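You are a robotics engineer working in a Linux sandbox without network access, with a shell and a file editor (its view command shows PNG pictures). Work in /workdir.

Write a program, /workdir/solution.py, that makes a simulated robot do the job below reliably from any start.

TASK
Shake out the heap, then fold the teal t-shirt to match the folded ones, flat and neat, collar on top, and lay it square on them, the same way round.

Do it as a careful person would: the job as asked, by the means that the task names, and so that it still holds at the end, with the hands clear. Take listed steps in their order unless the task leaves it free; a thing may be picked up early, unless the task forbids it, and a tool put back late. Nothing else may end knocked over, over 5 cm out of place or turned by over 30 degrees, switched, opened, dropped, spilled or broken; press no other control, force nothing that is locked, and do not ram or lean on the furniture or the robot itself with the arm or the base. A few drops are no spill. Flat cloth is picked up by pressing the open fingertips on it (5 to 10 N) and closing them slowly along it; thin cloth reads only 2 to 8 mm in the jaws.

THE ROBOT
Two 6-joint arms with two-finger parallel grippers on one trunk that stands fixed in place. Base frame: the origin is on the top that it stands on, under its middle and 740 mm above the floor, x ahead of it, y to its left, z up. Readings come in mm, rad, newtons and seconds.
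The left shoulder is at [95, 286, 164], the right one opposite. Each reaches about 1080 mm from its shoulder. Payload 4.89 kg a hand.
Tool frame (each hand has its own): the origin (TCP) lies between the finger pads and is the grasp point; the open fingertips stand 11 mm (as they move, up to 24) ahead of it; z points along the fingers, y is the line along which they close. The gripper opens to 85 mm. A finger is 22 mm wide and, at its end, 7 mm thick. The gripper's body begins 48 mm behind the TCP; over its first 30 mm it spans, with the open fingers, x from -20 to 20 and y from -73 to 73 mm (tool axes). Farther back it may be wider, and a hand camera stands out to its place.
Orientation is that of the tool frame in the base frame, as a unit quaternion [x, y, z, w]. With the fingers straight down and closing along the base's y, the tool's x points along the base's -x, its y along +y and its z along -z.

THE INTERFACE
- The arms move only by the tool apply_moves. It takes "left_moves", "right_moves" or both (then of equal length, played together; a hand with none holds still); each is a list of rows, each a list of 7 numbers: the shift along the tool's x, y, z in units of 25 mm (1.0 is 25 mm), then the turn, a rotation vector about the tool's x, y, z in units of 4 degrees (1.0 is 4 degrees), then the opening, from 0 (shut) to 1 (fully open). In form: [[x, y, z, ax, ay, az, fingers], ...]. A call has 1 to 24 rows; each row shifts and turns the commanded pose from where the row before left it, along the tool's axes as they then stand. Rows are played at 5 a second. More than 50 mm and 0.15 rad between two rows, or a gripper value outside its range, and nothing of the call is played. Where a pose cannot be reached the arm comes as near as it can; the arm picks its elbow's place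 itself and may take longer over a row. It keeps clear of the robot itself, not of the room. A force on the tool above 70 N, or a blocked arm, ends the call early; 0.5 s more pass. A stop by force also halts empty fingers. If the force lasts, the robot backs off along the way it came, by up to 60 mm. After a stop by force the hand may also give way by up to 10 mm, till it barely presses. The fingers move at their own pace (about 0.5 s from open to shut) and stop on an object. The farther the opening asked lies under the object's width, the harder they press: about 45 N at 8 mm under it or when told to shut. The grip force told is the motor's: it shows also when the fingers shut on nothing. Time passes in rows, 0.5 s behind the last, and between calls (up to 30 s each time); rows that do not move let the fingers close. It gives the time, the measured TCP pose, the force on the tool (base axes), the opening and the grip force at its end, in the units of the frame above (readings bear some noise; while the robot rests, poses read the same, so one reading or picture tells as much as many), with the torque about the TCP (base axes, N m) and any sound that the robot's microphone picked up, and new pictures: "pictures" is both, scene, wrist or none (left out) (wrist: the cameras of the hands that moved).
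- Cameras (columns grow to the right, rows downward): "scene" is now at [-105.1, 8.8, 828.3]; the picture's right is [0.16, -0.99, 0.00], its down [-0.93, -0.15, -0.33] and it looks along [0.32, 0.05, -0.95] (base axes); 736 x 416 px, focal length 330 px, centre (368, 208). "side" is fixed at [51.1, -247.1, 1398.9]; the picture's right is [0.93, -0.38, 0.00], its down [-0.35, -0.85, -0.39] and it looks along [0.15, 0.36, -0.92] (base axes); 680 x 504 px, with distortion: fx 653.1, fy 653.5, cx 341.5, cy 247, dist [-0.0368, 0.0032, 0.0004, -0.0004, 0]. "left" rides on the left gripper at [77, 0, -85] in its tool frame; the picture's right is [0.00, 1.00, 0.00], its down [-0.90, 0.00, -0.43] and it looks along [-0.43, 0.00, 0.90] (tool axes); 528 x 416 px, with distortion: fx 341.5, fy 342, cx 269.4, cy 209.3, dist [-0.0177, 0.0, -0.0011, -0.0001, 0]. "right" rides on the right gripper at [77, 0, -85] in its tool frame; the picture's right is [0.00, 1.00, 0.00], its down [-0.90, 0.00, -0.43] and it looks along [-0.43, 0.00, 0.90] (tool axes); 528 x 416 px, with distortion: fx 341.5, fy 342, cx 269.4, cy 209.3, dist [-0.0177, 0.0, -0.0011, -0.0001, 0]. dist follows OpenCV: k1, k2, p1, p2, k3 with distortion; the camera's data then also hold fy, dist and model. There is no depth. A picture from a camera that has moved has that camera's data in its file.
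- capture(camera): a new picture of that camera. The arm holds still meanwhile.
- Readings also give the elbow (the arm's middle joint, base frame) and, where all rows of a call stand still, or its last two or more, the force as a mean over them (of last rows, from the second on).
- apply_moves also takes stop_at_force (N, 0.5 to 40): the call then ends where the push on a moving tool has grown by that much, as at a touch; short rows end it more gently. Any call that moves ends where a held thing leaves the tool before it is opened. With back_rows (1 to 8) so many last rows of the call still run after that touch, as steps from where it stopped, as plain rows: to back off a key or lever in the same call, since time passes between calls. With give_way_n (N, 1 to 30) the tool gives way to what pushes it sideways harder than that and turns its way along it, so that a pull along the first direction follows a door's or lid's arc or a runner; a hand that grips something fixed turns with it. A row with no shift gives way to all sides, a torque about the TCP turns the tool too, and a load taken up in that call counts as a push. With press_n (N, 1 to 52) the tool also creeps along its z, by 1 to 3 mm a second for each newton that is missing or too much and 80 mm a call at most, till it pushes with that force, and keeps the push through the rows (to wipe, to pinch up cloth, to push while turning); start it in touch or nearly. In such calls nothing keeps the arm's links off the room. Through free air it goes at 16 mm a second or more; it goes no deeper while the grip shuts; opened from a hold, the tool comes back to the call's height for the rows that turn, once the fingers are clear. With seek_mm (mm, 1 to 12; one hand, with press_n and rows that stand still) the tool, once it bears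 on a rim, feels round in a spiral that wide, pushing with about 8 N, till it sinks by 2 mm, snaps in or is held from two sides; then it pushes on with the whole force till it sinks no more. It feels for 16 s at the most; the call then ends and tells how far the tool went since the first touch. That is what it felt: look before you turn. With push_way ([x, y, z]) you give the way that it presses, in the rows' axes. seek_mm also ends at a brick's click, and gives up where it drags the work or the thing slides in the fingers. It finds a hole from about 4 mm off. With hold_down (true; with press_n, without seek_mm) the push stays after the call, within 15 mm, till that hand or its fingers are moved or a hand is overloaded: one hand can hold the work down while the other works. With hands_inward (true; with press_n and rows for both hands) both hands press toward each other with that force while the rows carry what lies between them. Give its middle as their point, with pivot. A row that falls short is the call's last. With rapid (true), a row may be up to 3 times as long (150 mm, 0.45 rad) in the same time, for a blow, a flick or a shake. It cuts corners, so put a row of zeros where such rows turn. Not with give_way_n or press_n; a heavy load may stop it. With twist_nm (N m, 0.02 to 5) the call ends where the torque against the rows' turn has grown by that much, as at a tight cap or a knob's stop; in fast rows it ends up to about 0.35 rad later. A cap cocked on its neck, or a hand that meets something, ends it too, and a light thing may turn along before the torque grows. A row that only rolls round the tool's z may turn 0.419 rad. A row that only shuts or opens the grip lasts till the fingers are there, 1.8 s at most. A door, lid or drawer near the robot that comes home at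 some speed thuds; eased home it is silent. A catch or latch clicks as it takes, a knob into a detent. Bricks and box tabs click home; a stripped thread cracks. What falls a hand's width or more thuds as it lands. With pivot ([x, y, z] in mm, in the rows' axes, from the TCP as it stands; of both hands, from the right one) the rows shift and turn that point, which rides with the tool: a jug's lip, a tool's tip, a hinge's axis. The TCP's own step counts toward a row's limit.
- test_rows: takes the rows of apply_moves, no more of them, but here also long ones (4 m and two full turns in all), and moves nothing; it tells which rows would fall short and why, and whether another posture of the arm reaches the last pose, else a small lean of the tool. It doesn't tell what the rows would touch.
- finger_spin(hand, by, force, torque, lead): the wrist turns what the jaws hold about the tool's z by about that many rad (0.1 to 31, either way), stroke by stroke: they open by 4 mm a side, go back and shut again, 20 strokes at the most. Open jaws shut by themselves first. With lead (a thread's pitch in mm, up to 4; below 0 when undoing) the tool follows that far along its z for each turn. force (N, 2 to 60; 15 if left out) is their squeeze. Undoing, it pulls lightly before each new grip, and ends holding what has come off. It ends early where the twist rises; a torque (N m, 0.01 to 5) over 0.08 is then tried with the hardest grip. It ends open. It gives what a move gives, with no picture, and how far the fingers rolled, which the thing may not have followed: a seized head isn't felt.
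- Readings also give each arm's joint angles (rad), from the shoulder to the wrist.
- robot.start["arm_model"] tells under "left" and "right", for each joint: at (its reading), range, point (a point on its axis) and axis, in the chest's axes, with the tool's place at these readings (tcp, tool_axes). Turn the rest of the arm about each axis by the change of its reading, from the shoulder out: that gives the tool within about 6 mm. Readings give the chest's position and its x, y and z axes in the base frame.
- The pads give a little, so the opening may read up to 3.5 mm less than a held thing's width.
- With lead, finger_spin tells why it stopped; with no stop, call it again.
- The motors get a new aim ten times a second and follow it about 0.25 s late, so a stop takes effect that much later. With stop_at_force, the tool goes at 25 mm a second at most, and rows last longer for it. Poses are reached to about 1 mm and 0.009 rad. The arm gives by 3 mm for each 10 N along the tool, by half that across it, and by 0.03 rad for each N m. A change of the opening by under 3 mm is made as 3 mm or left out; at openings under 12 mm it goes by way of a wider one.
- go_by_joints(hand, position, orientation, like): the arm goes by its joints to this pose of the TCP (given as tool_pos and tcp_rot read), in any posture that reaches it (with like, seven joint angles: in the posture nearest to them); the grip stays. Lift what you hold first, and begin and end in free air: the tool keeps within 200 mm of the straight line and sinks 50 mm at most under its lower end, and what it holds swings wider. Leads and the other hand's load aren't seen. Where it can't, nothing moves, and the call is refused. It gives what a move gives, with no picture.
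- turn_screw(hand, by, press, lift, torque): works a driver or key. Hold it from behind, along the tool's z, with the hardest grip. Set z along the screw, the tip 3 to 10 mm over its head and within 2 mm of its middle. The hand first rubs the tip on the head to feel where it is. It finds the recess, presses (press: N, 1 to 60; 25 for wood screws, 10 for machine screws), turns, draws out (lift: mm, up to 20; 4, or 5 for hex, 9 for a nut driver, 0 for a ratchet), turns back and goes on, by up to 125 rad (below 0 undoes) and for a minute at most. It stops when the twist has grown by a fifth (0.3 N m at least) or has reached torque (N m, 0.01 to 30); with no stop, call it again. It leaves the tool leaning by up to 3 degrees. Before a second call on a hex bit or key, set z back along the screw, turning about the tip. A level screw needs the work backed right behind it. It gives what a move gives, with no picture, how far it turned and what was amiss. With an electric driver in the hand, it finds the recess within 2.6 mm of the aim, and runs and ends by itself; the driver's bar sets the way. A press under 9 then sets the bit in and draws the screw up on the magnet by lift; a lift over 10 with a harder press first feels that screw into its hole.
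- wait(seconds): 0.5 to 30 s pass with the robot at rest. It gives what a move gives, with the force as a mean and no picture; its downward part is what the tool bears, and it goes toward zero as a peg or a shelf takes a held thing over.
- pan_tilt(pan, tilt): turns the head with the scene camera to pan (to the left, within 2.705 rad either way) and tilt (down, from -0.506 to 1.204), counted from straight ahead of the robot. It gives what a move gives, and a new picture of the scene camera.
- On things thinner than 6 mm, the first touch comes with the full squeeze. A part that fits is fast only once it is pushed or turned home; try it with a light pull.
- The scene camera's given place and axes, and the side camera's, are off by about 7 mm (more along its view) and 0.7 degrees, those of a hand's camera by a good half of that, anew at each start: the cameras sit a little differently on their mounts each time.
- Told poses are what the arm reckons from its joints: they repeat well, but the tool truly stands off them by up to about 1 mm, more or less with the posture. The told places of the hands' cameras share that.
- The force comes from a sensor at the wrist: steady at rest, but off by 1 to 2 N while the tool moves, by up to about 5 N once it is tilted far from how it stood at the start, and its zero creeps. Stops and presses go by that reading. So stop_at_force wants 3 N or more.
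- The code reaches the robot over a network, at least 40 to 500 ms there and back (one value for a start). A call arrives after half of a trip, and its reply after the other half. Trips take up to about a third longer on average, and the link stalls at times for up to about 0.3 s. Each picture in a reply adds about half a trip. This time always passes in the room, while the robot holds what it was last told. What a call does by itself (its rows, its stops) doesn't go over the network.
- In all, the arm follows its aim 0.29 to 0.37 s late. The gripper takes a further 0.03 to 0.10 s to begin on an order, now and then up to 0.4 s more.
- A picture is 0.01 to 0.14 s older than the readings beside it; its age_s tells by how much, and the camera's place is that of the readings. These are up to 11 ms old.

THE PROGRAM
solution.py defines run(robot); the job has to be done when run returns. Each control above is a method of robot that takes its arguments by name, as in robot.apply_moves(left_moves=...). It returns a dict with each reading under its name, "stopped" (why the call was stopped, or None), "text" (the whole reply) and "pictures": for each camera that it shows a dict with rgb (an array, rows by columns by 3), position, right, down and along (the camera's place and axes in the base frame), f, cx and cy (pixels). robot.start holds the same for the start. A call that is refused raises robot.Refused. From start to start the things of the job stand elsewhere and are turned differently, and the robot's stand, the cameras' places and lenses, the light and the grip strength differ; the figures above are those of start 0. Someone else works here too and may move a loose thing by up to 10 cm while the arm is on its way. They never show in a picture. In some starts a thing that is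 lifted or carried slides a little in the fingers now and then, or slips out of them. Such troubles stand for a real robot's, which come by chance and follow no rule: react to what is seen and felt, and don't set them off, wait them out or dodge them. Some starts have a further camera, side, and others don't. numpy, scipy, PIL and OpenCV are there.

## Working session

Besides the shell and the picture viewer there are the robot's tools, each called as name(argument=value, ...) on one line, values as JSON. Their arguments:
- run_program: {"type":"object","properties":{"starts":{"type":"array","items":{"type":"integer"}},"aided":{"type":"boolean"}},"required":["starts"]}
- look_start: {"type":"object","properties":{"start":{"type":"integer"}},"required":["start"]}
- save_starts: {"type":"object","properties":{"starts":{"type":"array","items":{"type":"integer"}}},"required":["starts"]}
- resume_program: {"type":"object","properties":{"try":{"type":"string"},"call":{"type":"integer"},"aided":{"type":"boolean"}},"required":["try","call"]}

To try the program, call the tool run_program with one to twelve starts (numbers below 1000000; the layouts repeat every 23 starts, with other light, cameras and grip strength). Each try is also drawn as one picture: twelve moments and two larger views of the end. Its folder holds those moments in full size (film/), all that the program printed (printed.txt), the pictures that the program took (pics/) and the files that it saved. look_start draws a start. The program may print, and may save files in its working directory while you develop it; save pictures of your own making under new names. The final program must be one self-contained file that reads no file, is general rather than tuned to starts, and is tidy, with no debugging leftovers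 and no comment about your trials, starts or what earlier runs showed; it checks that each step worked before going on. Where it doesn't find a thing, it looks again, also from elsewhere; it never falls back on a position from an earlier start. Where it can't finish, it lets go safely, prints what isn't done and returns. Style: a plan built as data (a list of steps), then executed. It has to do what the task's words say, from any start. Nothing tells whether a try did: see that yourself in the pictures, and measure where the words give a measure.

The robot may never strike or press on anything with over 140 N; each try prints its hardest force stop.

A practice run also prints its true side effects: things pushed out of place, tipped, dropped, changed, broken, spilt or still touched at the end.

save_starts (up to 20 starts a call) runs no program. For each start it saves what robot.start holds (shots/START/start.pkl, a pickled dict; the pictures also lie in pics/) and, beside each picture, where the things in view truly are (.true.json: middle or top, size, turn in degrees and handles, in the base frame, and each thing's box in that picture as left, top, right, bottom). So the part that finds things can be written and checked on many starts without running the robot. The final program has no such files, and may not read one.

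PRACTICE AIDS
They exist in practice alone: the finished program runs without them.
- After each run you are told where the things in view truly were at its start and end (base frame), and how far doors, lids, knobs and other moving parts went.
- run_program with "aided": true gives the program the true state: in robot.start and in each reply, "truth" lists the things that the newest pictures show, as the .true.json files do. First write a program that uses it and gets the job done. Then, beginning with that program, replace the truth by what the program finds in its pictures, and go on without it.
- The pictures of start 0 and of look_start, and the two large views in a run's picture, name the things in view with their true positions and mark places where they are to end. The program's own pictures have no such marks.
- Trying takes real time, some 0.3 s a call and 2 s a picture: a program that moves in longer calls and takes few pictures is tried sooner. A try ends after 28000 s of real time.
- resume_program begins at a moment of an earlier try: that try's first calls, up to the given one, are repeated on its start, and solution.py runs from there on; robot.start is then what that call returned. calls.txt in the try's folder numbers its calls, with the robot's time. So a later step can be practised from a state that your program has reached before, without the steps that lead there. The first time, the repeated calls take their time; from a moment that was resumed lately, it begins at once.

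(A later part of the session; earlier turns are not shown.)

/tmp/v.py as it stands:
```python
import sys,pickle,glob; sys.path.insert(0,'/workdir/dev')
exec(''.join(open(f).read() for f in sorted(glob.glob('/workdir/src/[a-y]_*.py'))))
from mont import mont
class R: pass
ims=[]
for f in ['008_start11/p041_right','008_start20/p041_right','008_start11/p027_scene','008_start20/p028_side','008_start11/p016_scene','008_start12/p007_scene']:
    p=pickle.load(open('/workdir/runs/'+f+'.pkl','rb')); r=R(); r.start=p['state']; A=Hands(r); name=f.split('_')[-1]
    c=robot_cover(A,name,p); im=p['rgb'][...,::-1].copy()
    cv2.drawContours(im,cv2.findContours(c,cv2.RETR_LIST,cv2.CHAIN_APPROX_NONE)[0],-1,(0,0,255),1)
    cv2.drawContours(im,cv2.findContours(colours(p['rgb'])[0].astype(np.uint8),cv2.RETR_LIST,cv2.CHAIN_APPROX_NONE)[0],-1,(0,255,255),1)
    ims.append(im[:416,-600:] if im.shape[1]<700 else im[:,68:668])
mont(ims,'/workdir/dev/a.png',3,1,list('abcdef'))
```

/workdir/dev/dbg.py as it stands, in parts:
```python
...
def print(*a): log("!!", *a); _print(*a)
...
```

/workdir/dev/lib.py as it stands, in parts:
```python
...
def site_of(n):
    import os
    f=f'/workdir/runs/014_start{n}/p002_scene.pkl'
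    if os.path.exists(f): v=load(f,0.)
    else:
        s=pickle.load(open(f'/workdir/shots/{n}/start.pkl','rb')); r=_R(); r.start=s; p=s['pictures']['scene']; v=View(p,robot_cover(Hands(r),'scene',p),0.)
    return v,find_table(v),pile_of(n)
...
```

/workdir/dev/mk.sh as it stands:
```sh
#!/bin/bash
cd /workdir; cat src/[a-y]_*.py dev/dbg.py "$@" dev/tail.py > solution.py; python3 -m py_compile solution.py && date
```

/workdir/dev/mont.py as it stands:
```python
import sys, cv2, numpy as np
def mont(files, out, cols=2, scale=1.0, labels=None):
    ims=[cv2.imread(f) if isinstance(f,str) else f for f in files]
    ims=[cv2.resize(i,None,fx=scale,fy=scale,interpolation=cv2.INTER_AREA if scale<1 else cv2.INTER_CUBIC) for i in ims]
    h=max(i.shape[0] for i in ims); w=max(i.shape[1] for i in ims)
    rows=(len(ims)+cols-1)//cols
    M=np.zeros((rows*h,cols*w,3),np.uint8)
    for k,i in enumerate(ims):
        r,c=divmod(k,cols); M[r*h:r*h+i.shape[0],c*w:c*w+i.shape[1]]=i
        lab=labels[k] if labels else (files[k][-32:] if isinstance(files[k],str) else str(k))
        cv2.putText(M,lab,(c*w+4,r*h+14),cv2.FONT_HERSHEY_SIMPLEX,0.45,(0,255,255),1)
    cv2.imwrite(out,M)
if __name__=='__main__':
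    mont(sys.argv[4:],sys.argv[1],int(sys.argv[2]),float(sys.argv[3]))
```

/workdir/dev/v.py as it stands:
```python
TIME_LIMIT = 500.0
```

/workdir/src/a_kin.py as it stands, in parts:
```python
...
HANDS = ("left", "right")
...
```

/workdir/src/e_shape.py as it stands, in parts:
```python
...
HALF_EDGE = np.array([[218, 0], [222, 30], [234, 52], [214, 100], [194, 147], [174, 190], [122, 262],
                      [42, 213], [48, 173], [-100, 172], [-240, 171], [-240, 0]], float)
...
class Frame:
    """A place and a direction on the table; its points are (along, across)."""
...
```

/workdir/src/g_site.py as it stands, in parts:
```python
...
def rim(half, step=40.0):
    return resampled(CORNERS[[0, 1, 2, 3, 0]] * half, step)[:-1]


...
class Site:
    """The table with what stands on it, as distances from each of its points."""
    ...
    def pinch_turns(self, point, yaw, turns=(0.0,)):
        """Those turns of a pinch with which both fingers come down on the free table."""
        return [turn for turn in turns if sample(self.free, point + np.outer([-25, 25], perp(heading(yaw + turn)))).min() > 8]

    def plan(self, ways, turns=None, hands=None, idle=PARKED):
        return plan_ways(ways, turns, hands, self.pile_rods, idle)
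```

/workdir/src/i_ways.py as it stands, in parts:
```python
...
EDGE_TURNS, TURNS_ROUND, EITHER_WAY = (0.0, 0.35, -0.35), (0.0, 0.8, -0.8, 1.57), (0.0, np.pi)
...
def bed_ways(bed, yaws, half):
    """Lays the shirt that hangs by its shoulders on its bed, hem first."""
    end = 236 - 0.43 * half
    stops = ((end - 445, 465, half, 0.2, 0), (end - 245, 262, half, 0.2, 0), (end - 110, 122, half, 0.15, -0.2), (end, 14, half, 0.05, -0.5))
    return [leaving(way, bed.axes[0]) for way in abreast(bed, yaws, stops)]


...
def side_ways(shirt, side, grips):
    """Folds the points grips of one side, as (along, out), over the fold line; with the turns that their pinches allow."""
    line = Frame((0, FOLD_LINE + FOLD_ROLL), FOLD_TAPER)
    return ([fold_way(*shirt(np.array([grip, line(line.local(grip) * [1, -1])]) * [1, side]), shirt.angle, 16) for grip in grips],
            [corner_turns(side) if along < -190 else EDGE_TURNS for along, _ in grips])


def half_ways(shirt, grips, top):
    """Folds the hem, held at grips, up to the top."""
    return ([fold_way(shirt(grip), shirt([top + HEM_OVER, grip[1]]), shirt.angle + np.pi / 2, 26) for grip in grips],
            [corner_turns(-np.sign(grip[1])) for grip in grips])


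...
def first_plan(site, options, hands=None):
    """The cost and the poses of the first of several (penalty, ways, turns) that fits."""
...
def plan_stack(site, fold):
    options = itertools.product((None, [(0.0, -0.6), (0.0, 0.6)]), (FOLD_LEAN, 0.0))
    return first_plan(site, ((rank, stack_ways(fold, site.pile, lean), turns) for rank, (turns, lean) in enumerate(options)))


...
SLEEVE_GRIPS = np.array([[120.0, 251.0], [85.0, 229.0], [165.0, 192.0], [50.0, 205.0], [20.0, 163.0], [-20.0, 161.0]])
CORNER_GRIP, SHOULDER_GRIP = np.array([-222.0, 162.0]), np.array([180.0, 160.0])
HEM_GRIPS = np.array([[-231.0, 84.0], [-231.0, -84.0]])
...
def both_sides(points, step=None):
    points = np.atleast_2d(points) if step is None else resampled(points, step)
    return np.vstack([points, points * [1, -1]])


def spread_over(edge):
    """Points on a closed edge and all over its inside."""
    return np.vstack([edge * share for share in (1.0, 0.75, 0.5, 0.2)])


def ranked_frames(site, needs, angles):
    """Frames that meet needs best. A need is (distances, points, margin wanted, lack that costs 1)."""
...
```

```bash
cd /workdir && cat /tmp/t4.txt; cat dev/t4.py; cat dev/t14.py; cat dev/lib.py | head -80; cat dev/mock.py
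```

```text
0 lane 25 [258  82] bed -55 [258  64] 3+13s
1 lane 0 [ 264 -140] bed -25 [ 258 -188] 2+8s
2 lane 35 [198  28] bed -45 [282  58] 3+20s
3 lane 30 [180  -8] bed -45 [270  64] 2+18s
4 lane -20 [306 -68] bed -10 [348 -74] 2+9s
5 lane -15 [270 -98] bed -15 [ 294 -152] 2+11s
6 lane 0 [372  46] bed 35 [324 202] 3+25s
7 lane 30 [162 -26] bed -65 [252  40] 3+12s
8 lane -40 [252  40] bed -55 [276  46] 15+79s
9 lane -45 [246  28] bed -55 [264  52] 24+30s
10 lane -40 [156 -38] bed None 3+21s
11 lane -5 [330  -2] bed 0 [354 -20] 3+10s
12 lane -20 [354 -32] bed -15 [372 -56] 3+12s
13 lane -5 [282 -50] bed -10 [ 300 -128] 3+13s
14 lane -5 [366 -20] bed -5 [372 -26] 3+11s
15 lane -35 [156 -32] bed -55 [264  34] 2+22s
16 lane -10 [330 -26] bed -10 [366 -44] 3+10s
17 lane -40 [150 -50] bed -60 [240  46] 2+19s
18 lane 0 [294  34] bed -10 [ 300 -128] 3+18s
19 lane 35 [162 -26] bed -60 [258  40] 3+7s
20 lane -5 [354  -8] bed 0 [366 -26] 3+10s
21 lane 0 [330 -38] bed -5 [354 -62] 3+12s
22 lane 5 [348  64] bed 40 [300 220] 3+21s
exec(open('/workdir/dev/lib.py').read())
import time
for n in map(int,sys.argv[1:]):
    v,table,G=site_of(n); site=Site(table,G); t=time.time(); lane=choose_lane(site); t1=time.time(); bed=choose_bed(site)
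    im=v.rgb[...,::-1].copy(); draw(im,G(CORNERS*BOARD_HALF),(0,0,255))
    if bed: draw(im,bed(EDGE),(0,255,255))
    if lane: draw(im,lane(np.vstack([LANE_EDGE,LANE_EDGE[::-1]*[1,-1]])),(255,255,255))
    f=lambda F:F and '%.0f %s'%(np.degrees(F.angle),F.origin.astype(int))
    print(n,'lane',f(lane),'bed',f(bed),'%.0f+%.0fs'%(t1-t,time.time()-t1),flush=True)
    pickle.dump((crop(im,-200,700,-500,500),'%d bed %s lane %s'%(n,f(bed),lane and round(np.degrees(lane.angle)))),open(f'/tmp/plan{n}.pkl','wb'))
    pickle.dump([F and (F.origin,F.angle) for F in (lane,bed)],open(f'/tmp/frames{n}.pkl','wb'))
exec(open('/workdir/dev/lib.py').read())
import time
for n in map(int,sys.argv[1:]):
    v,table,G=site_of(n); site=Site(table,G); lane,bed=[f and Frame(*f) for f in pickle.load(open(f'/tmp/frames{n}.pkl','rb'))]
    if bed is None: continue
    t=time.time(); c,poses=plan_stack(site,Frame(bed([15,0]),bed.angle))
    if not poses: print(n,'none'); continue
    tr={h:through(poses[h][2:-1],6) for h in HANDS}; tips={h:tr[h][0]+TIP_AHEAD*tr[h][1][:,:,2] for h in HANDS}
    W=laden([[Station(p,0) for p in tips[h]] for h in HANDS]); g=[]
    for k,st in enumerate(W[0]):
        g.append(min([gap(part(forward(h,inverse(h,tr[h][0][k],tr[h][1][k]))[2],slice(0,5)),st.load)[0] for h in HANDS]+[gap(MAST,st.load)]))
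    g=np.array(g); lean=lambda h:[round(float(np.arccos(-a[2,2])),1) for p,a in poses[h][-7:-1]]
    print(n,'cost %.1f min %.0f'%(c,g.min()),g[::6].round().astype(int).tolist(),lean('left'),lean('right'),'%.1fs'%(time.time()-t),flush=True)
import glob,sys,pickle,json
sys.path.insert(0,'/workdir/dev')
exec(''.join(open(f).read() for f in sorted(glob.glob('/workdir/src/[a-y]_*.py'))))
PILES = {0: (539.0, 343.0, 25.0), 1: (312.0, 255.0, 102.0), 2: (428.0, 330.0, 32.0), 3: (432.0, 304.0, 36.0), 4: (279.0, 285.0, 88.0), 5: (193.0, 215.0, 87.0), 6: (168.0, -214.0, -101.0), 7: (459.0, 195.0, 27.0), 8: (516.0, 322.0, 38.0), 9: (521.0, 280.0, 58.0), 10: (334.0, 252.0, 72.0), 11: (391.0, 395.0, 98.0), 12: (320.0, 317.0, 77.0), 13: (359.0, 317.0, 79.0), 14: (311.0, 369.0, 66.0), 15: (435.0, 225.0, 52.0), 16: (356.0, 333.0, 96.0), 17: (433.0, 185.0, 43.0), 18: (310.0, 472.0, 111.0), 19: (483.0, 198.0, 49.0), 20: (370.0, 362.0, 115.0), 21: (345.0, 370.0, 66.0), 22: (182.0, -212.0, -98.0)}
def pile_of(n): x,y,a=PILES[n%23]; return Frame((x,y),np.radians(a-90))
from mont import mont
class _R: pass
def load(f,z=4.0):
    p=pickle.load(open(f,'rb')); r=_R(); r.start=p['state']; return View(p,robot_cover(Hands(r),f.split('_')[-1][:-4],p),z)
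def px(P): return np.round((np.asarray(P)[...,:2]-CORNER)[...,::-1]/CELL).astype(np.int32)
def draw(im,P,col=(0,0,255),closed=True): cv2.polylines(im,[px(P)],closed,col,1)
def crop(im,x0,x1,y0,y1):
    (a,b),(c,d)=px([[x0,y0],[x1,y1]]); return im[max(b,0):d,max(a,0):c][::-1,::-1].copy()
def edge(im,m,col): cv2.drawContours(im,cv2.findContours(m.astype(np.uint8),cv2.RETR_LIST,cv2.CHAIN_APPROX_NONE)[0],-1,col,1)
def site_of(n):
    import os
    f=f'/workdir/runs/014_start{n}/p002_scene.pkl'
    if os.path.exists(f): v=load(f,0.)
    else:
        s=pickle.load(open(f'/workdir/shots/{n}/start.pkl','rb')); r=_R(); r.start=s; p=s['pictures']['scene']; v=View(p,robot_cover(Hands(r),'scene',p),0.)
    return v,find_table(v),pile_of(n)
def dataset(pat=''):
    import re
    un=lambda b:np.unpackbits(b)[:GRID.shape[0]*GRID.shape[1]].reshape(GRID.shape[:2])>0
    for key,d in pickle.load(open('/tmp/data.pkl','rb')).items():
        if d is None or not re.search(pat,key): continue
        v=View.__new__(View); v.__dict__.update(d['view']); v.rgb=cv2.imdecode(v.rgb,1)
        for k in ('teal','purple','wood','seen'): setattr(v,k,un(getattr(v,k)))
        yield key,v,un(d['cloth']),d['truth']
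"""Stand-in for the robot with painted pictures: checks control flow and that calls are well formed."""
import os, runpy, time
exec(open('/workdir/dev/lib.py').read())
def texture(f):
    v=load(f); m=max(blobs(solid(v)),key=lambda b:area(b&(norm(GRID-[380,-60])<200))); return v.rgb,m
class Mock:
    class Refused(Exception): pass
    def __init__(s, n):
        s.start=pickle.load(open(f'/workdir/shots/{n}/start.pkl','rb')); s.st=dict(s.start); s.eyes=Eyes(s)
        v,table,s.pile=site_of(n); s.bg=np.where((table>0)[...,None],np.uint8([170,125,80]),np.uint8([130,125,125]))
        m=solid(v)&~filled(s.pile(CORNERS*(PILE_HALF+45)))&(table>0); s.cloth=[(blobs(m)[0],(50,125,125))]
        s.D=texture('/workdir/runs/012_start14/p025_right.pkl'); s.sides=set(); s.cam=dict(s.start['pictures']['scene']); s.cpu=time.process_time()
    def out(s,**k): return {**s.st,'pictures':{},'stopped':None,**k}
    def frames(s):
        f=sys._getframe(); d={}
        while f: d.setdefault(f.f_code.co_name,f.f_locals); f=f.f_back
        return d
    def released(s):
        d=s.frames(); job=d['run']['job']; T=(50,125,125)
        if 'lay_line' in d:
            F=job.trail; s.cloth=[(filled(F([[-235,0],[-100,50],[100,70],[235,0],[0,-60]]))&(job.site.posts>0),T)]
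        elif 'spread_once' in d:
            F=Frame(job.lane([-35,0]),job.lane.angle); m=filled(F(EDGE*[1,1])); P=F.local(GRID); m&=(P[...,0]>-130)&(job.site.posts>0)
            s.cloth=[(m,T)]+([(filled(F(GEM+[GEM_AT,0])),(120,70,170))] if int(os.environ.get('UP',1)) else [])
        elif 'lay_flat' in d: s.F=Frame(job.bed.origin+[4,-6],job.bed.angle+.03); s.sides=set(); s.cloth=[(filled(s.F(EDGE)),T)]
        elif 'fold_side' in d:
            s.sides.add(d['fold_side']['side']); E=EDGE.copy(); E[:,1]=np.clip(E[:,1],-107 if -1 in s.sides else -999,107 if 1 in s.sides else 999); s.cloth=[(filled(s.F(E)),T)]
        elif 'fold_half' in d: s.cloth=[(filled(s.F(CORNERS*[117,107]+[117,0])),T)]
        elif 'stack' in d: s.cloth=[]
    def apply_moves(s,**k):
        lim=3 if k.get('rapid') else 1; opened=False
        for h in HANDS:
            rows=k.get(h+'_moves')
            if not rows: continue
            assert len(rows)<=24
            p=np.array(s.st[h+'_tool_pos'],float); R=Rotation.from_quat(s.st[h+'_tcp_rot']).as_matrix()
            for r in rows:
                r=np.array(r); assert norm(r[:3])*25<=50*lim and np.radians(norm(r[3:6])*4)<=0.15*lim and 0<=r[6]<=1, r
                p=p+R@r[:3]*25*(0.45 if 'stop_at_force' in k else 1); R=R@spin(np.radians(r[3:6]*4)*(0.45 if 'stop_at_force' in k else 1))
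            q=inverse(h,p,R)[0]; opened|=s.st[h+'_width']<10 and rows[-1][6]>0
            s.st.update({h+'_tool_pos':p.tolist(),h+'_tcp_rot':Rotation.from_matrix(R).as_quat().tolist(),h+'_joint angles':np.insert(q,2,0).tolist(),h+'_width':max(4.5,85*rows[-1][6])})
            n=len(rows)
        s.st['clock']+=0.7+0.2*n
        if opened: s.released()
        return s.out(stopped='force' if 'stop_at_force' in k else None)
    def render(s,cam):
        d=s.frames()
        top=s.bg.copy()
        for m,c in s.cloth: top[m]=c[m] if np.ndim(c)==3 else c
        pile=np.zeros_like(top); pile[filled(s.pile(CORNERS*PILE_HALF))]=(50,125,125); pile[filled(s.pile(GEM*[-1,1]+[35,0]))]=(120,70,170)
        h,w=cam['rgb'].shape[:2]; u,v=np.meshgrid(np.arange(w),np.arange(h)); cam={**cam,'dist':[0.]*5,'fy':cam['f']}
        ray=np.asarray(cam['along'])+((u-cam['cx'])/cam['f'])[...,None]*cam['right']+((v-cam['cy'])/cam['f'])[...,None]*cam['down']
        def at_z(im,z):
            P=cam['position']+ray*((z-cam['position'][2])/np.minimum(ray[...,2],-1e-3))[...,None]; c=((P[...,:2]-CORNER)/CELL).astype(np.float32)
            return cv2.remap(im,c[...,1],c[...,0],cv2.INTER_NEAREST)
        a,b=at_z(top,4),at_z(pile,45); cam['rgb']=np.where(b.any(-1,keepdims=True),b,a); return cam
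    def capture(s,camera):
        m=s.eyes.mounts[camera]; p=np.array(s.st[camera+'_tool_pos']); R=Rotation.from_quat(s.st[camera+'_tcp_rot']).as_matrix()
        return s.out(pictures={camera:s.render({**m,'position':p+R@m['position'],**{k:R@m[k] for k in ('right','down','along')}})})
    def pan_tilt(s,pan,tilt):
        s.st['clock']+=1.4; a=np.array([np.cos(pan)*np.cos(tilt),np.sin(pan)*np.cos(tilt),-np.sin(tilt)]); r=np.array([np.sin(pan),-np.cos(pan),0])
        return s.out(pictures={'scene':s.render({**s.cam,'position':np.array(s.cam['position']),'along':a,'right':r,'down':np.cross(a,r)})})
    def wait(s,seconds): s.st['clock']+=seconds; return s.out()
if __name__=='__main__':
  for n in map(int,sys.argv[1:]):
    d=f'/tmp/mock/m_start{n}'; os.system(f'rm -rf {d}'); os.makedirs(d); os.chdir(d); t=time.process_time(); M=Mock(n)
    runpy.run_path('/workdir/solution.py')['run'](M)
    print('==',n,'clock %.0f cpu %.0f'%(M.st['clock'],time.process_time()-t),flush=True)
```

```bash
cd /workdir && dev/mk.sh dev/v.py && export OMP_NUM_THREADS=1 && (timeout 500 python3 dev/mock.py 0 > /tmp/m0.txt 2>&1 & timeout 500 python3 dev/mock.py 19 > /tmp/m19.txt 2>&1; wait; cat /tmp/m0.txt /tmp/m19.txt; grep -v '^#' /tmp/mock/m_start0/log.txt | head -40)
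```

```text
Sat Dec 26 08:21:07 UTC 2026
== 0 clock 167 cpu 30
== 19 clock 167 cpu 23
     measure_pile ([539.0, 343.0], np.float64(295.4))
     choose_lane (array([264.,  70.]), 30)
     choose_bed (array([264.,  46.]), -60)
     choose_trail (array([264.,  22.]), 75)
     find_neck [322.  81.] misfit 4.1 expected False area 34
     find_hem [200.  -5.] misfit 16.7 half 170
     plan_lift ([[315.0, 227.0], [209.0, -178.0]], (None, True))
     hang 239
     find_neck [423. 162.] misfit 0.4 expected [421. 169.] area 134
     find_neck [423. 162.] misfit 0.4 expected [421. 169.] area 134
     plan_lift ([[467.0, 29.0], [329.0, 266.0]], None)
     plan_lift ([[465.0, 49.0], [345.0, 254.0]], (['right'], True))
     hang 158
     flatness [0.929, 1.164, 1.909, 0.0, 0.0, 259.19]
     fit_box [263.  47.] -58 size [461. 211.] out 11 in -9
     measure_pile ([539.0, 343.0], np.float64(295.3))
     fit_box [329. -59.] -58 size [228. 207.] out 1 in -3
     fit_box [540. 343.] 295 size [236. 205.] out 1 in -3
     neatness [-96.39, 3.74, -0.02, -2.93, 0.79]
```

```bash
cd /workdir && cat > dev/t15.py <<'E'
exec(open('/workdir/dev/lib.py').read())
import time
n=int(sys.argv[1]); v,table,G=site_of(n); site=Site(table,G)
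body, sleeves, strip = both_sides(HALF_EDGE[8:], 30), both_sides(HALF_EDGE[4:9], 30), rim(np.array([234.0, 112.0]), 30)
grips = both_sides([SHOULDER_GRIP, CORNER_GRIP])
needs = [(site.table, np.vstack([body, grips]), 25, 15), (site.table, both_sides(HALF_EDGE[2]), -10, 15), (site.table, sleeves, 0, 50),
         (site.board, strip, 4, 10), (site.board, body, 5, 25), (site.board, sleeves, 5, 120), (site.board, grips, 30, 15),
         (site.posts, spread_over(np.vstack([body, sleeves])), 10, 5), (site.free, np.vstack([body, sleeves]), 45, 70)]
def efforts(bed):
    yield site.plan(bed_ways(bed, np.full(2, bed.angle + np.pi / 2), 170), [EITHER_WAY] * 2, HANDS)[0]
    yield site.plan(*half_ways(bed, HEM_GRIPS, 234))[0]
    for side in (1, -1):
        free = [grip for grip in SLEEVE_GRIPS if site.pinch_turns(bed(grip * [1, side]), bed.angle)]
        yield first_plan(site, ((2 * rank, *side_ways(bed, side, [grip, CORNER_GRIP])) for rank, grip in enumerate(free[:3])))[0]
    yield plan_stack(site, Frame(bed([15, 0]), bed.angle))[0]
fr=ranked_frames(site, needs, np.radians(np.arange(-180,180,5)))
fr=sorted([(c-0.3*f.angle**2,k,f) for k,(c,f) in enumerate(fr)])
for c,k,f in fr[:int(sys.argv[2])]:
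    print('%.1f %4.0f %s'%(c,np.degrees(f.angle),f.origin.astype(int)),[round(e,1) for e in efforts(f)],flush=True)
E
export OMP_NUM_THREADS=1; (nohup sh -c 'python3 dev/t15.py 10 70 > /tmp/b10.txt 2>&1; python3 dev/t15.py 6 70 > /tmp/b6.txt 2>&1; python3 dev/t15.py 22 70 > /tmp/b22.txt 2>&1' >/dev/null 2>&1 &)
```

```text
(no output)
```

run_program(starts=[115,117,118,122,123,124,130,132,134,116,120,133], aided=true)

```text
start 115: the program ran to its end; ended at 615 s after 238 calls; force stops 0; side effects: none; picture: runs/022_start115/film.png
truly, at the start (base frame, mm): teal t-shirt middle [158.0, 30.0, 30.0], its own corners (two of the hem, then the upper outer ends) [[140.0, 109.0, 2.0], [128.0, 27.0, 5.0], [77.0, 1.0, 1.0], [211.0, 121.0, 1.0]], the middle of its top edge [184.0, -68.0, 9.0], 18% lying open; folded teal t-shirt middle [539.0, 343.0, 40.0], turned 25.0 degrees; folded teal t-shirt middle [531.0, 348.0, 19.0], turned 22.0 degrees; shirt display board middle [534.0, 346.0, 5.0], turned 24.0 degrees
truly, at the end (base frame, mm): teal t-shirt middle [236.0, 84.0, 8.0], its own corners (two of the hem, then the upper outer ends) [[166.0, -121.0, 14.0], [61.0, 121.0, 19.0], [235.0, 269.0, 1.0], [380.0, -53.0, 6.0]], the middle of its top edge [411.0, 178.0, 2.0], 70% lying open; folded teal t-shirt middle [539.0, 343.0, 40.0], turned 25.0 degrees; folded teal t-shirt middle [531.0, 348.0, 19.0], turned 22.0 degrees; shirt display board middle [534.0, 346.0, 5.0], turned 24.0 degrees
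lay it face down: the cloth is not in the fingers
lay it face down: the shoulders cannot be taken
spread it out: the shirt is still tangled
spread it out: the shirt is still tangled
Not done: lay it face down; check that it lies flat; fold the right side in; fold the left side in; fold it in half; lay it on the pile; check it on the pile

start 117: the program ran to its end; ended at 535 s after 199 calls; force stops 0; side effects: none; picture: runs/022_start117/film.png
truly, at the start (base frame, mm): teal t-shirt middle [210.0, 12.0, 30.0], its own corners (two of the hem, then the upper outer ends) [[155.0, 72.0, 2.0], [185.0, -6.0, 5.0], [154.0, -53.0, 1.0], [211.0, 117.0, 1.0]], the middle of its top edge [280.0, -61.0, 9.0], 17% lying open; folded teal t-shirt middle [428.0, 331.0, 40.0], turned 32.0 degrees; folded teal t-shirt middle [423.0, 339.0, 19.0], turned 29.0 degrees; shirt display board middle [423.0, 334.0, 5.0], turned 31.0 degrees
truly, at the end (base frame, mm): teal t-shirt middle [240.0, 22.0, 10.0], its own corners (two of the hem, then the upper outer ends) [[240.0, -144.0, 29.0], [58.0, 91.0, 9.0], [210.0, 210.0, 1.0], [349.0, -126.0, 9.0]], the middle of its top edge [403.0, 114.0, 2.0], 60% lying open; folded teal t-shirt middle [428.0, 331.0, 40.0], turned 32.0 degrees; folded teal t-shirt middle [423.0, 339.0, 19.0], turned 29.0 degrees; shirt display board middle [423.0, 334.0, 5.0], turned 31.0 degrees
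check that it lies flat: the shirt does not lie flat and face down
check that it lies flat: a sleeve is rolled in
check that it lies flat: a sleeve is rolled in
check that it lies flat: the shirt does not lie flat and face down
spread it out: the shirt is still tangled
Not done: lay it face down; check that it lies flat; fold the right side in; fold the left side in; fold it in half; lay it on the pile; check it on the pile

start 118: the program ran to its end; ended at 520 s after 177 calls; force stops 0; side effects: none; picture: runs/022_start118/film.png
truly, at the start (base frame, mm): teal t-shirt middle [217.0, 40.0, 30.0], its own corners (two of the hem, then the upper outer ends) [[176.0, 109.0, 2.0], [189.0, 27.0, 5.0], [148.0, -13.0, 1.0], [240.0, 142.0, 1.0]], the middle of its top edge [270.0, -47.0, 9.0], 18% lying open; folded teal t-shirt middle [432.0, 304.0, 40.0], turned 36.0 degrees; folded teal t-shirt middle [429.0, 314.0, 19.0], turned 34.0 degrees; shirt display board middle [427.0, 307.0, 5.0], turned 35.0 degrees
truly, at the end (base frame, mm): teal t-shirt middle [208.0, -2.0, 17.0], its own corners (two of the hem, then the upper outer ends) [[213.0, -260.0, 4.0], [150.0, -90.0, 20.0], [222.0, 236.0, 43.0], [212.0, -162.0, 6.0]], the middle of its top edge [130.0, 63.0, 4.0], 32% lying open; folded teal t-shirt middle [411.0, 316.0, 40.0], turned 22.0 degrees; folded teal t-shirt middle [403.0, 319.0, 19.0], turned 20.0 degrees; shirt display board middle [427.0, 307.0, 5.0], turned 35.0 degrees
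check that it lies flat: the shirt does not lie flat and face down
check that it lies flat: the shirt does not lie flat and face down
spread it out: the shirt is still tangled
spread it out: the shirt is still tangled
Not done: shake it out from a tip; spread it out; lay it face down; check that it lies flat; fold the right side in; fold the left side in; fold it in half; lay it on the pile; check it on the pile

start 122: the program ran to its end; ended at 528 s after 218 calls; force stops 0; side effects: none; picture: runs/022_start122/film.png
truly, at the start (base frame, mm): teal t-shirt middle [181.0, -24.0, 30.0], its own corners (two of the hem, then the upper outer ends) [[143.0, 47.0, 2.0], [152.0, -36.0, 5.0], [110.0, -74.0, 1.0], [209.0, 77.0, 1.0]], the middle of its top edge [230.0, -114.0, 9.0], 18% lying open; folded teal t-shirt middle [459.0, 195.0, 40.0], turned 27.0 degrees; folded teal t-shirt middle [452.0, 201.0, 19.0], turned 24.0 degrees; shirt display board middle [454.0, 198.0, 5.0], turned 26.0 degrees
truly, at the end (base frame, mm): teal t-shirt middle [186.0, 41.0, 17.0], its own corners (two of the hem, then the upper outer ends) [[264.0, -168.0, 2.0], [318.0, -40.0, 5.0], [212.0, 194.0, 1.0], [203.0, 103.0, 4.0]], the middle of its top edge [136.0, 86.0, 43.0], 28% lying open; folded teal t-shirt middle [459.0, 195.0, 40.0], turned 27.0 degrees; folded teal t-shirt middle [452.0, 201.0, 19.0], turned 24.0 degrees; shirt display board middle [454.0, 198.0, 5.0], turned 26.0 degrees
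spread it out: the shirt is still tangled
shake out the heap: an arm fell short
shake out the heap: an arm fell short
shake out the heap: an arm fell short
shake out the heap: an arm fell short
spread it out: the shirt is still tangled
spread it out: the shirt is still tangled
spread it out: the shirt is still tangled
Not done: shake out the heap; shake it out from a tip; spread it out; lay it face down; check that it lies flat; fold the right side in; fold the left side in; fold it in half; lay it on the pile; check it on the pile

start 123: the program ran to its end; ended at 575 s after 219 calls; force stops 0; side effects: none; picture: runs/022_start123/film.png
truly, at the start (base frame, mm): teal t-shirt middle [170.0, 12.0, 30.0], its own corners (two of the hem, then the upper outer ends) [[159.0, 92.0, 2.0], [139.0, 11.0, 5.0], [87.0, -10.0, 1.0], [231.0, 98.0, 1.0]], the middle of its top edge [186.0, -88.0, 9.0], 18% lying open; folded teal t-shirt middle [516.0, 322.0, 40.0], turned 38.0 degrees; folded teal t-shirt middle [511.0, 332.0, 19.0], turned 35.0 degrees; shirt display board middle [510.0, 325.0, 5.0], turned 37.0 degrees
truly, at the end (base frame, mm): teal t-shirt middle [272.0, 55.0, 9.0], its own corners (two of the hem, then the upper outer ends) [[134.0, 99.0, 19.0], [282.0, -115.0, 38.0], [430.0, -77.0, 11.0], [201.0, 245.0, 1.0]], the middle of its top edge [422.0, 166.0, 2.0], 62% lying open; folded teal t-shirt middle [516.0, 322.0, 40.0], turned 38.0 degrees; folded teal t-shirt middle [511.0, 332.0, 19.0], turned 35.0 degrees; shirt display board middle [510.0, 325.0, 5.0], turned 37.0 degrees
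spread it out: the shirt is still tangled
lay it on the pile: the shirt is not folded square
spread it out: the shirt is still tangled
Not done: lay it face down; check that it lies flat; fold the right side in; fold the left side in; fold it in half; lay it on the pile; check it on the pile

start 124: the program ran to its end; ended at 507 s after 205 calls; force stops 0; side effects: none; picture: runs/022_start124/film.png
truly, at the start (base frame, mm): teal t-shirt middle [174.0, -65.0, 30.0], its own corners (two of the hem, then the upper outer ends) [[165.0, 15.0, 2.0], [143.0, -64.0, 5.0], [90.0, -84.0, 1.0], [237.0, 19.0, 1.0]], the middle of its top edge [186.0, -166.0, 9.0], 18% lying open; folded teal t-shirt middle [520.0, 280.0, 40.0], turned 58.0 degrees; folded teal t-shirt middle [504.0, 279.0, 19.0], turned 56.0 degrees; shirt display board middle [514.0, 281.0, 5.0], turned 57.0 degrees
truly, at the end (base frame, mm): teal t-shirt middle [225.0, 206.0, 23.0], its own corners (two of the hem, then the upper outer ends) [[262.0, 150.0, 41.0], [241.0, 59.0, 5.0], [218.0, 287.0, 31.0], [230.0, 54.0, 1.0]], the middle of its top edge [250.0, 213.0, 55.0], 23% lying open; folded teal t-shirt middle [520.0, 280.0, 40.0], turned 58.0 degrees; folded teal t-shirt middle [504.0, 279.0, 19.0], turned 56.0 degrees; shirt display board middle [514.0, 281.0, 5.0], turned 57.0 degrees
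shake out the heap: an arm fell short
shake out the heap: an arm fell short
shake out the heap: the cloth is not in the fingers
shake out the heap: an arm fell short
shake out the heap: an arm fell short
shake out the heap: an arm fell short
shake out the heap: an arm fell short
shake out the heap: an arm fell short
shake out the heap: an arm fell short
shake out the heap: an arm fell short
shake out the heap: an arm fell short
shake out the heap: the cloth is not in the fingers
shake out the heap: an arm fell short
shake out the heap: an arm fell short
Not done: shake out the heap; shake it out from a tip; spread it out; lay it face down; check that it lies flat; fold the right side in; fold the left side in; fold it in half; lay it on the pile; check it on the pile

start 130: the program ran to its end; ended at 554 s after 200 calls; force stops 0; side effects: none; picture: runs/022_start130/film.png
truly, at the start (base frame, mm): teal t-shirt middle [162.0, -21.0, 30.0], its own corners (two of the hem, then the upper outer ends) [[142.0, 57.0, 2.0], [131.0, -25.0, 5.0], [81.0, -52.0, 1.0], [213.0, 70.0, 1.0]], the middle of its top edge [188.0, -120.0, 9.0], 18% lying open; folded teal t-shirt middle [435.0, 225.0, 40.0], turned 52.0 degrees; folded teal t-shirt middle [419.0, 227.0, 19.0], turned 50.0 degrees; shirt display board middle [429.0, 226.0, 5.0], turned 51.0 degrees
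truly, at the end (base frame, mm): teal t-shirt middle [212.0, -67.0, 12.0], its own corners (two of the hem, then the upper outer ends) [[93.0, -145.0, 48.0], [282.0, 49.0, 25.0], [360.0, 26.0, 6.0], [112.0, -194.0, 1.0]], the middle of its top edge [319.0, -173.0, 2.0], 49% lying open; folded teal t-shirt middle [435.0, 225.0, 40.0], turned 52.0 degrees; folded teal t-shirt middle [419.0, 227.0, 19.0], turned 50.0 degrees; shirt display board middle [429.0, 226.0, 5.0], turned 51.0 degrees
spread it out: the arms have no room to spread the shirt
spread it out: the shirt is still tangled
spread it out: the cloth is not in the fingers
spread it out: the shirt is still tangled
shake out the heap: an arm fell short
shake out the heap: an arm fell short
spread it out: the shirt is still tangled
spread it out: the arms have no room to spread the shirt
spread it out: the shirt is still tangled
spread it out: the arms have no room to spread the shirt
Not done: lay it face down; check that it lies flat; fold the right side in; fold the left side in; fold it in half; lay it on the pile; check it on the pile

start 132: the program ran to its end; ended at 526 s after 187 calls; force stops 0; side effects: none; picture: runs/022_start132/film.png
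truly, at the start (base frame, mm): teal t-shirt middle [235.0, 21.0, 30.0], its own corners (two of the hem, then the upper outer ends) [[203.0, 94.0, 2.0], [205.0, 12.0, 5.0], [160.0, -23.0, 1.0], [271.0, 119.0, 1.0]], the middle of its top edge [276.0, -73.0, 9.0], 18% lying open; folded teal t-shirt middle [433.0, 185.0, 40.0], turned 43.0 degrees; folded teal t-shirt middle [425.0, 190.0, 19.0], turned 40.0 degrees; shirt display board middle [427.0, 187.0, 5.0], turned 42.0 degrees
truly, at the end (base frame, mm): teal t-shirt middle [139.0, 188.0, 25.0], its own corners (two of the hem, then the upper outer ends) [[146.0, 62.0, 2.0], [209.0, 155.0, 53.0], [168.0, 158.0, 1.0], [75.0, 96.0, 1.0]], the middle of its top edge [228.0, 122.0, 26.0], 19% lying open; folded teal t-shirt middle [433.0, 185.0, 40.0], turned 43.0 degrees; folded teal t-shirt middle [425.0, 190.0, 19.0], turned 40.0 degrees; shirt display board middle [427.0, 187.0, 5.0], turned 42.0 degrees
spread it out: the arms have no room to spread the shirt
spread it out: the shirt is still tangled
shake out the heap: the cloth is not in the fingers
spread it out: the shirt is still tangled
spread it out: the arms have no room to spread the shirt
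spread it out: the shirt is still tangled
spread it out: the arms have no room to spread the shirt
spread it out: the arms have no room to spread the shirt
spread it out: the arms have no room to spread the shirt
Not done: shake it out from a tip; spread it out; lay it face down; check that it lies flat; fold the right side in; fold the left side in; fold it in half; lay it on the pile; check it on the pile

start 134: the program ran to its end; ended at 559 s after 199 calls; force stops 0; side effects: none; picture: runs/022_start134/film.png
truly, at the start (base frame, mm): teal t-shirt middle [159.0, 101.0, 30.0], its own corners (two of the hem, then the upper outer ends) [[112.0, 167.0, 2.0], [132.0, 86.0, 5.0], [95.0, 43.0, 1.0], [173.0, 206.0, 1.0]], the middle of its top edge [219.0, 20.0, 9.0], 18% lying open; folded teal t-shirt middle [483.0, 198.0, 40.0], turned 49.0 degrees; folded teal t-shirt middle [470.0, 201.0, 19.0], turned 46.0 degrees; shirt display board middle [477.0, 200.0, 5.0], turned 48.0 degrees
truly, at the end (base frame, mm): teal t-shirt middle [210.0, -34.0, 19.0], its own corners (two of the hem, then the upper outer ends) [[358.0, -115.0, 5.0], [245.0, -109.0, 61.0], [243.0, -27.0, 4.0], [146.0, 112.0, 7.0]], the middle of its top edge [145.0, 123.0, 25.0], 25% lying open; folded teal t-shirt middle [485.0, 198.0, 40.0], turned 49.0 degrees; folded teal t-shirt middle [472.0, 201.0, 19.0], turned 47.0 degrees; shirt display board middle [479.0, 199.0, 5.0], turned 48.0 degrees
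spread it out: the shirt is still tangled
check that it lies flat: the shirt does not lie flat and face down
spread it out: the shirt is still tangled
spread it out: the shirt is still tangled
Not done: shake out the heap; shake it out from a tip; spread it out; lay it face down; check that it lies flat; fold the right side in; fold the left side in; fold it in half; lay it on the pile; check it on the pile

start 116: the program ran to its end; ended at 546 s after 173 calls; force stops 0; side effects: none; picture: runs/022_start116/film.png
truly, at the start (base frame, mm): teal t-shirt middle [210.0, -130.0, 30.0], its own corners (two of the hem, then the upper outer ends) [[132.0, -111.0, 2.0], [200.0, -159.0, 5.0], [201.0, -215.0, 1.0], [152.0, -42.0, 1.0]], the middle of its top edge [310.0, -151.0, 9.0], 18% lying open; folded teal t-shirt middle [312.0, 255.0, 40.0], turned 102.0 degrees; folded teal t-shirt middle [301.0, 242.0, 19.0], turned 99.0 degrees; shirt display board middle [307.0, 251.0, 5.0], turned 101.0 degrees
truly, at the end (base frame, mm): teal t-shirt middle [261.0, -156.0, 19.0], its own corners (two of the hem, then the upper outer ends) [[309.0, 28.0, 5.0], [195.0, 20.0, 2.0], [341.0, -249.0, 1.0], [266.0, -291.0, 10.0]], the middle of its top edge [167.0, -274.0, 24.0], 31% lying open; folded teal t-shirt middle [312.0, 255.0, 40.0], turned 102.0 degrees; folded teal t-shirt middle [301.0, 242.0, 19.0], turned 99.0 degrees; shirt display board middle [307.0, 251.0, 5.0], turned 101.0 degrees
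check that it lies flat: a sleeve is rolled in
lay it face down: the shoulders cannot be taken
spread it out: the shirt cannot be taken with both hands
spread it out: the shirt is still tangled
spread it out: the shirt is still tangled
spread it out: the shirt is still tangled
Not done: shake out the heap; shake it out from a tip; spread it out; lay it face down; check that it lies flat; fold the right side in; fold the left side in; fold it in half; lay it on the pile; check it on the pile

start 120: the program ran to its end; ended at 604 s after 211 calls; force stops 0; side effects: none; picture: runs/022_start120/film.png
truly, at the start (base frame, mm): teal t-shirt middle [189.0, -55.0, 30.0], its own corners (two of the hem, then the upper outer ends) [[114.0, -27.0, 2.0], [175.0, -82.0, 5.0], [169.0, -139.0, 1.0], [143.0, 39.0, 1.0]], the middle of its top edge [285.0, -89.0, 9.0], 18% lying open
truly, at the end (base frame, mm): teal t-shirt middle [276.0, -89.0, 7.0], its own corners (two of the hem, then the upper outer ends) [[149.0, 89.0, 23.0], [84.0, -171.0, 34.0], [318.0, -323.0, 5.0], [380.0, 48.0, 3.0]], the middle of its top edge [481.0, -137.0, 3.0], 79% lying open; folded teal t-shirt middle [193.0, 215.0, 40.0], turned 87.0 degrees; folded teal t-shirt middle [184.0, 215.0, 19.0], turned 85.0 degrees; shirt display board middle [188.0, 213.0, 5.0], turned 86.0 degrees
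check that it lies flat: the shirt does not lie flat and face down
lay it face down: the shoulders cannot be taken
spread it out: the shirt is still tangled
spread it out: the shirt is still tangled
Not done: lay it face down; check that it lies flat; fold the right side in; fold the left side in; fold it in half; lay it on the pile; check it on the pile

start 133: the program ran to its end; ended at 596 s after 231 calls; force stops 0; side effects: none; picture: runs/022_start133/film.png
truly, at the start (base frame, mm): teal t-shirt middle [238.0, -11.0, 30.0], its own corners (two of the hem, then the upper outer ends) [[172.0, 35.0, 2.0], [217.0, -34.0, 5.0], [197.0, -87.0, 1.0], [217.0, 92.0, 1.0]], the middle of its top edge [322.0, -69.0, 9.0], 18% lying open
truly, at the end (base frame, mm): teal t-shirt middle [206.0, 9.0, 8.0], its own corners (two of the hem, then the upper outer ends) [[415.0, -161.0, 11.0], [403.0, 170.0, 12.0], [97.0, 245.0, 32.0], [127.0, -238.0, 13.0]], the middle of its top edge [212.0, 23.0, 8.0], 66% lying open; folded teal t-shirt middle [310.0, 472.0, 40.0], turned 111.0 degrees
check it on the pile: the shirt does not lie neatly on the pile
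check that it lies flat: the shirt does not lie flat and face down
spread it out: the shirt is still tangled
Not done: shake out the heap; shake it out from a tip; spread it out; lay it face down; check that it lies flat; fold the right side in; fold the left side in; fold it in half; lay it on the pile; check it on the pile
```

```bash
cd /workdir && cat dev/v3.py && python3 dev/v3.py 9 0.66 runs/022_start116 runs/022_start120 runs/022_start133
```

```text
# usage: v3.py cols scale rundirs... : each look at the loose shirt with the grips then taken
exec(open('/workdir/dev/lib.py').read())
import os,re
cols,scale=int(sys.argv[1]),float(sys.argv[2]); ims=[];labs=[]; HALF=int(os.environ.get('HALF',300)); SKIP=int(os.environ.get('SKIP',0))
def fr(t): return None if t is None else Frame(t[:2],t[2])
for pat in sys.argv[3:]:
  for d in sorted(glob.glob(pat if pat[0]=='/' else '/workdir/runs/'+pat),key=lambda d:(d.split('start')[0],int(d.split('start')[1]))):
    n0=len(ims); log=open(d+'/log.txt').read().splitlines(); shots=[]; cur=None
    for l in log:
        m=re.match(r'#(\d+) t=([\d.]+) real=\d+ cpu=\d+ (\w*) (\S*)(.*)',l)
        if not m: continue
        if m[3] in('left','right') and re.search('see<(shake|lay_flat|check_flat|lift_heap|hang_by|spread_out)',m[4]):
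            if cur is None or cur['grips'] or cur['n']<int(m[1])-2: cur=dict(n=int(m[1]),cam=m[3],grips=[],by='',t=m[2]); shots.append(cur)
        elif cur and re.match('pinch<|squeeze<|grip<lift_heap',m[4]):
            for h,x,y,z,w in re.findall(r'\| (\w) \[(-?\d+), (-?\d+), (-?\d+)\] F\[.*?\] w([\d.]+)',m[5]):
                if float(w)<25 and int(z)<60 and re.search('shake|lay_flat|lift_heap|hang_by|spread_out',m[4]): cur['grips'].append((h,int(x),int(y),float(w))); cur['by']=m[4].split('<')[-1]
    for s in shots[SKIP:SKIP+cols]:
        f=d+'/p%03d_%s.pkl'%(s['n'],s['cam']); p=pickle.load(open(f,'rb')); F={k:fr(v) for k,v in p['frames'].items()}; pile=fr(p['pile'])
        v=load(f,4.); im=v.rgb[...,::-1].copy(); m=blobs(solid(v)&~filled(pile(CORNERS*(PILE_HALF+20))))[0]; L=outline(m); pr=find_print(v,m); i,sc=find_neck(L,pr and pr(HALF_EDGE[0])); lab=f'{"P" if pr else "-"}{sc:.1f}'
        cv2.circle(im,tuple(px(L[i]).tolist()),3,(255,255,255),-1)
        for h,x,y,w in s['grips']: cv2.circle(im,tuple(px([x,y]).tolist()),8,(0,255,0) if h=='l' else (0,140,255),2 if w>1 else 1)
        T=p['state'].get('truth') or []
        for t in (T if isinstance(T,list) else T['things']):
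            if t['name']=='teal t-shirt':
                for j,P in enumerate(t['own_corners']+[t['neck']]): cv2.drawMarker(im,tuple(px(P).tolist()),[(0,0,255),(0,0,255),(0,255,255),(0,255,255),(255,0,255)][j],cv2.MARKER_CROSS,11,2)
        C=Frame((GRID[m].min(0)+GRID[m].max(0))/2,0)
        a=np.arange(HALF,-HALF,-2/scale); c=((C(np.stack(np.meshgrid(a,a,indexing='ij'),-1))-CORNER)/CELL).astype(np.float32)
        ims.append(cv2.remap(im,c[...,1],c[...,0],cv2.INTER_AREA)); labs.append(d.split('start')[1]+'#%d %s %s'%(s['n'],s['by'][:3],lab))
    while len(ims)%cols: ims.append(np.zeros((9,9,3),np.uint8)); labs.append('')
mont(ims,'/workdir/dev/a.png',cols,1,labs)Traceback (most recent call last):
  File "/workdir/dev/v3.py", line 30, in <module>
    mont(ims,'/workdir/dev/a.png',cols,1,labs)
    ~~~~^^^^^^^^^^^^^^^^^^^^^^^^^^^^^^^^^^^^^^
  File "/workdir/dev/mont.py", line 5, in mont
    h=max(i.shape[0] for i in ims); w=max(i.shape[1] for i in ims)
ValueError: max() iterable argument is empty
```

View /workdir/dev/a.png

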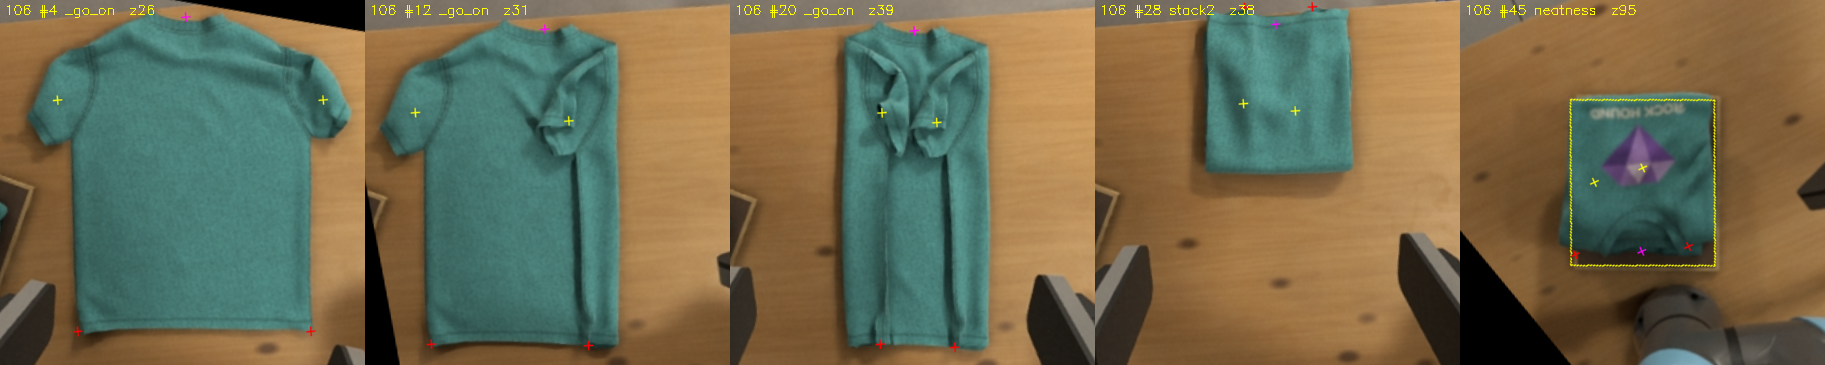

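```bash
cd /workdir && sed -i 's/for s in shots\[SKIP:SKIP+cols\]:/for s in shots[SKIP:]:/' dev/v3.py && python3 dev/v3.py 9 0.66 022_start116 022_start120 022_start133
```

```text
(no output)
```

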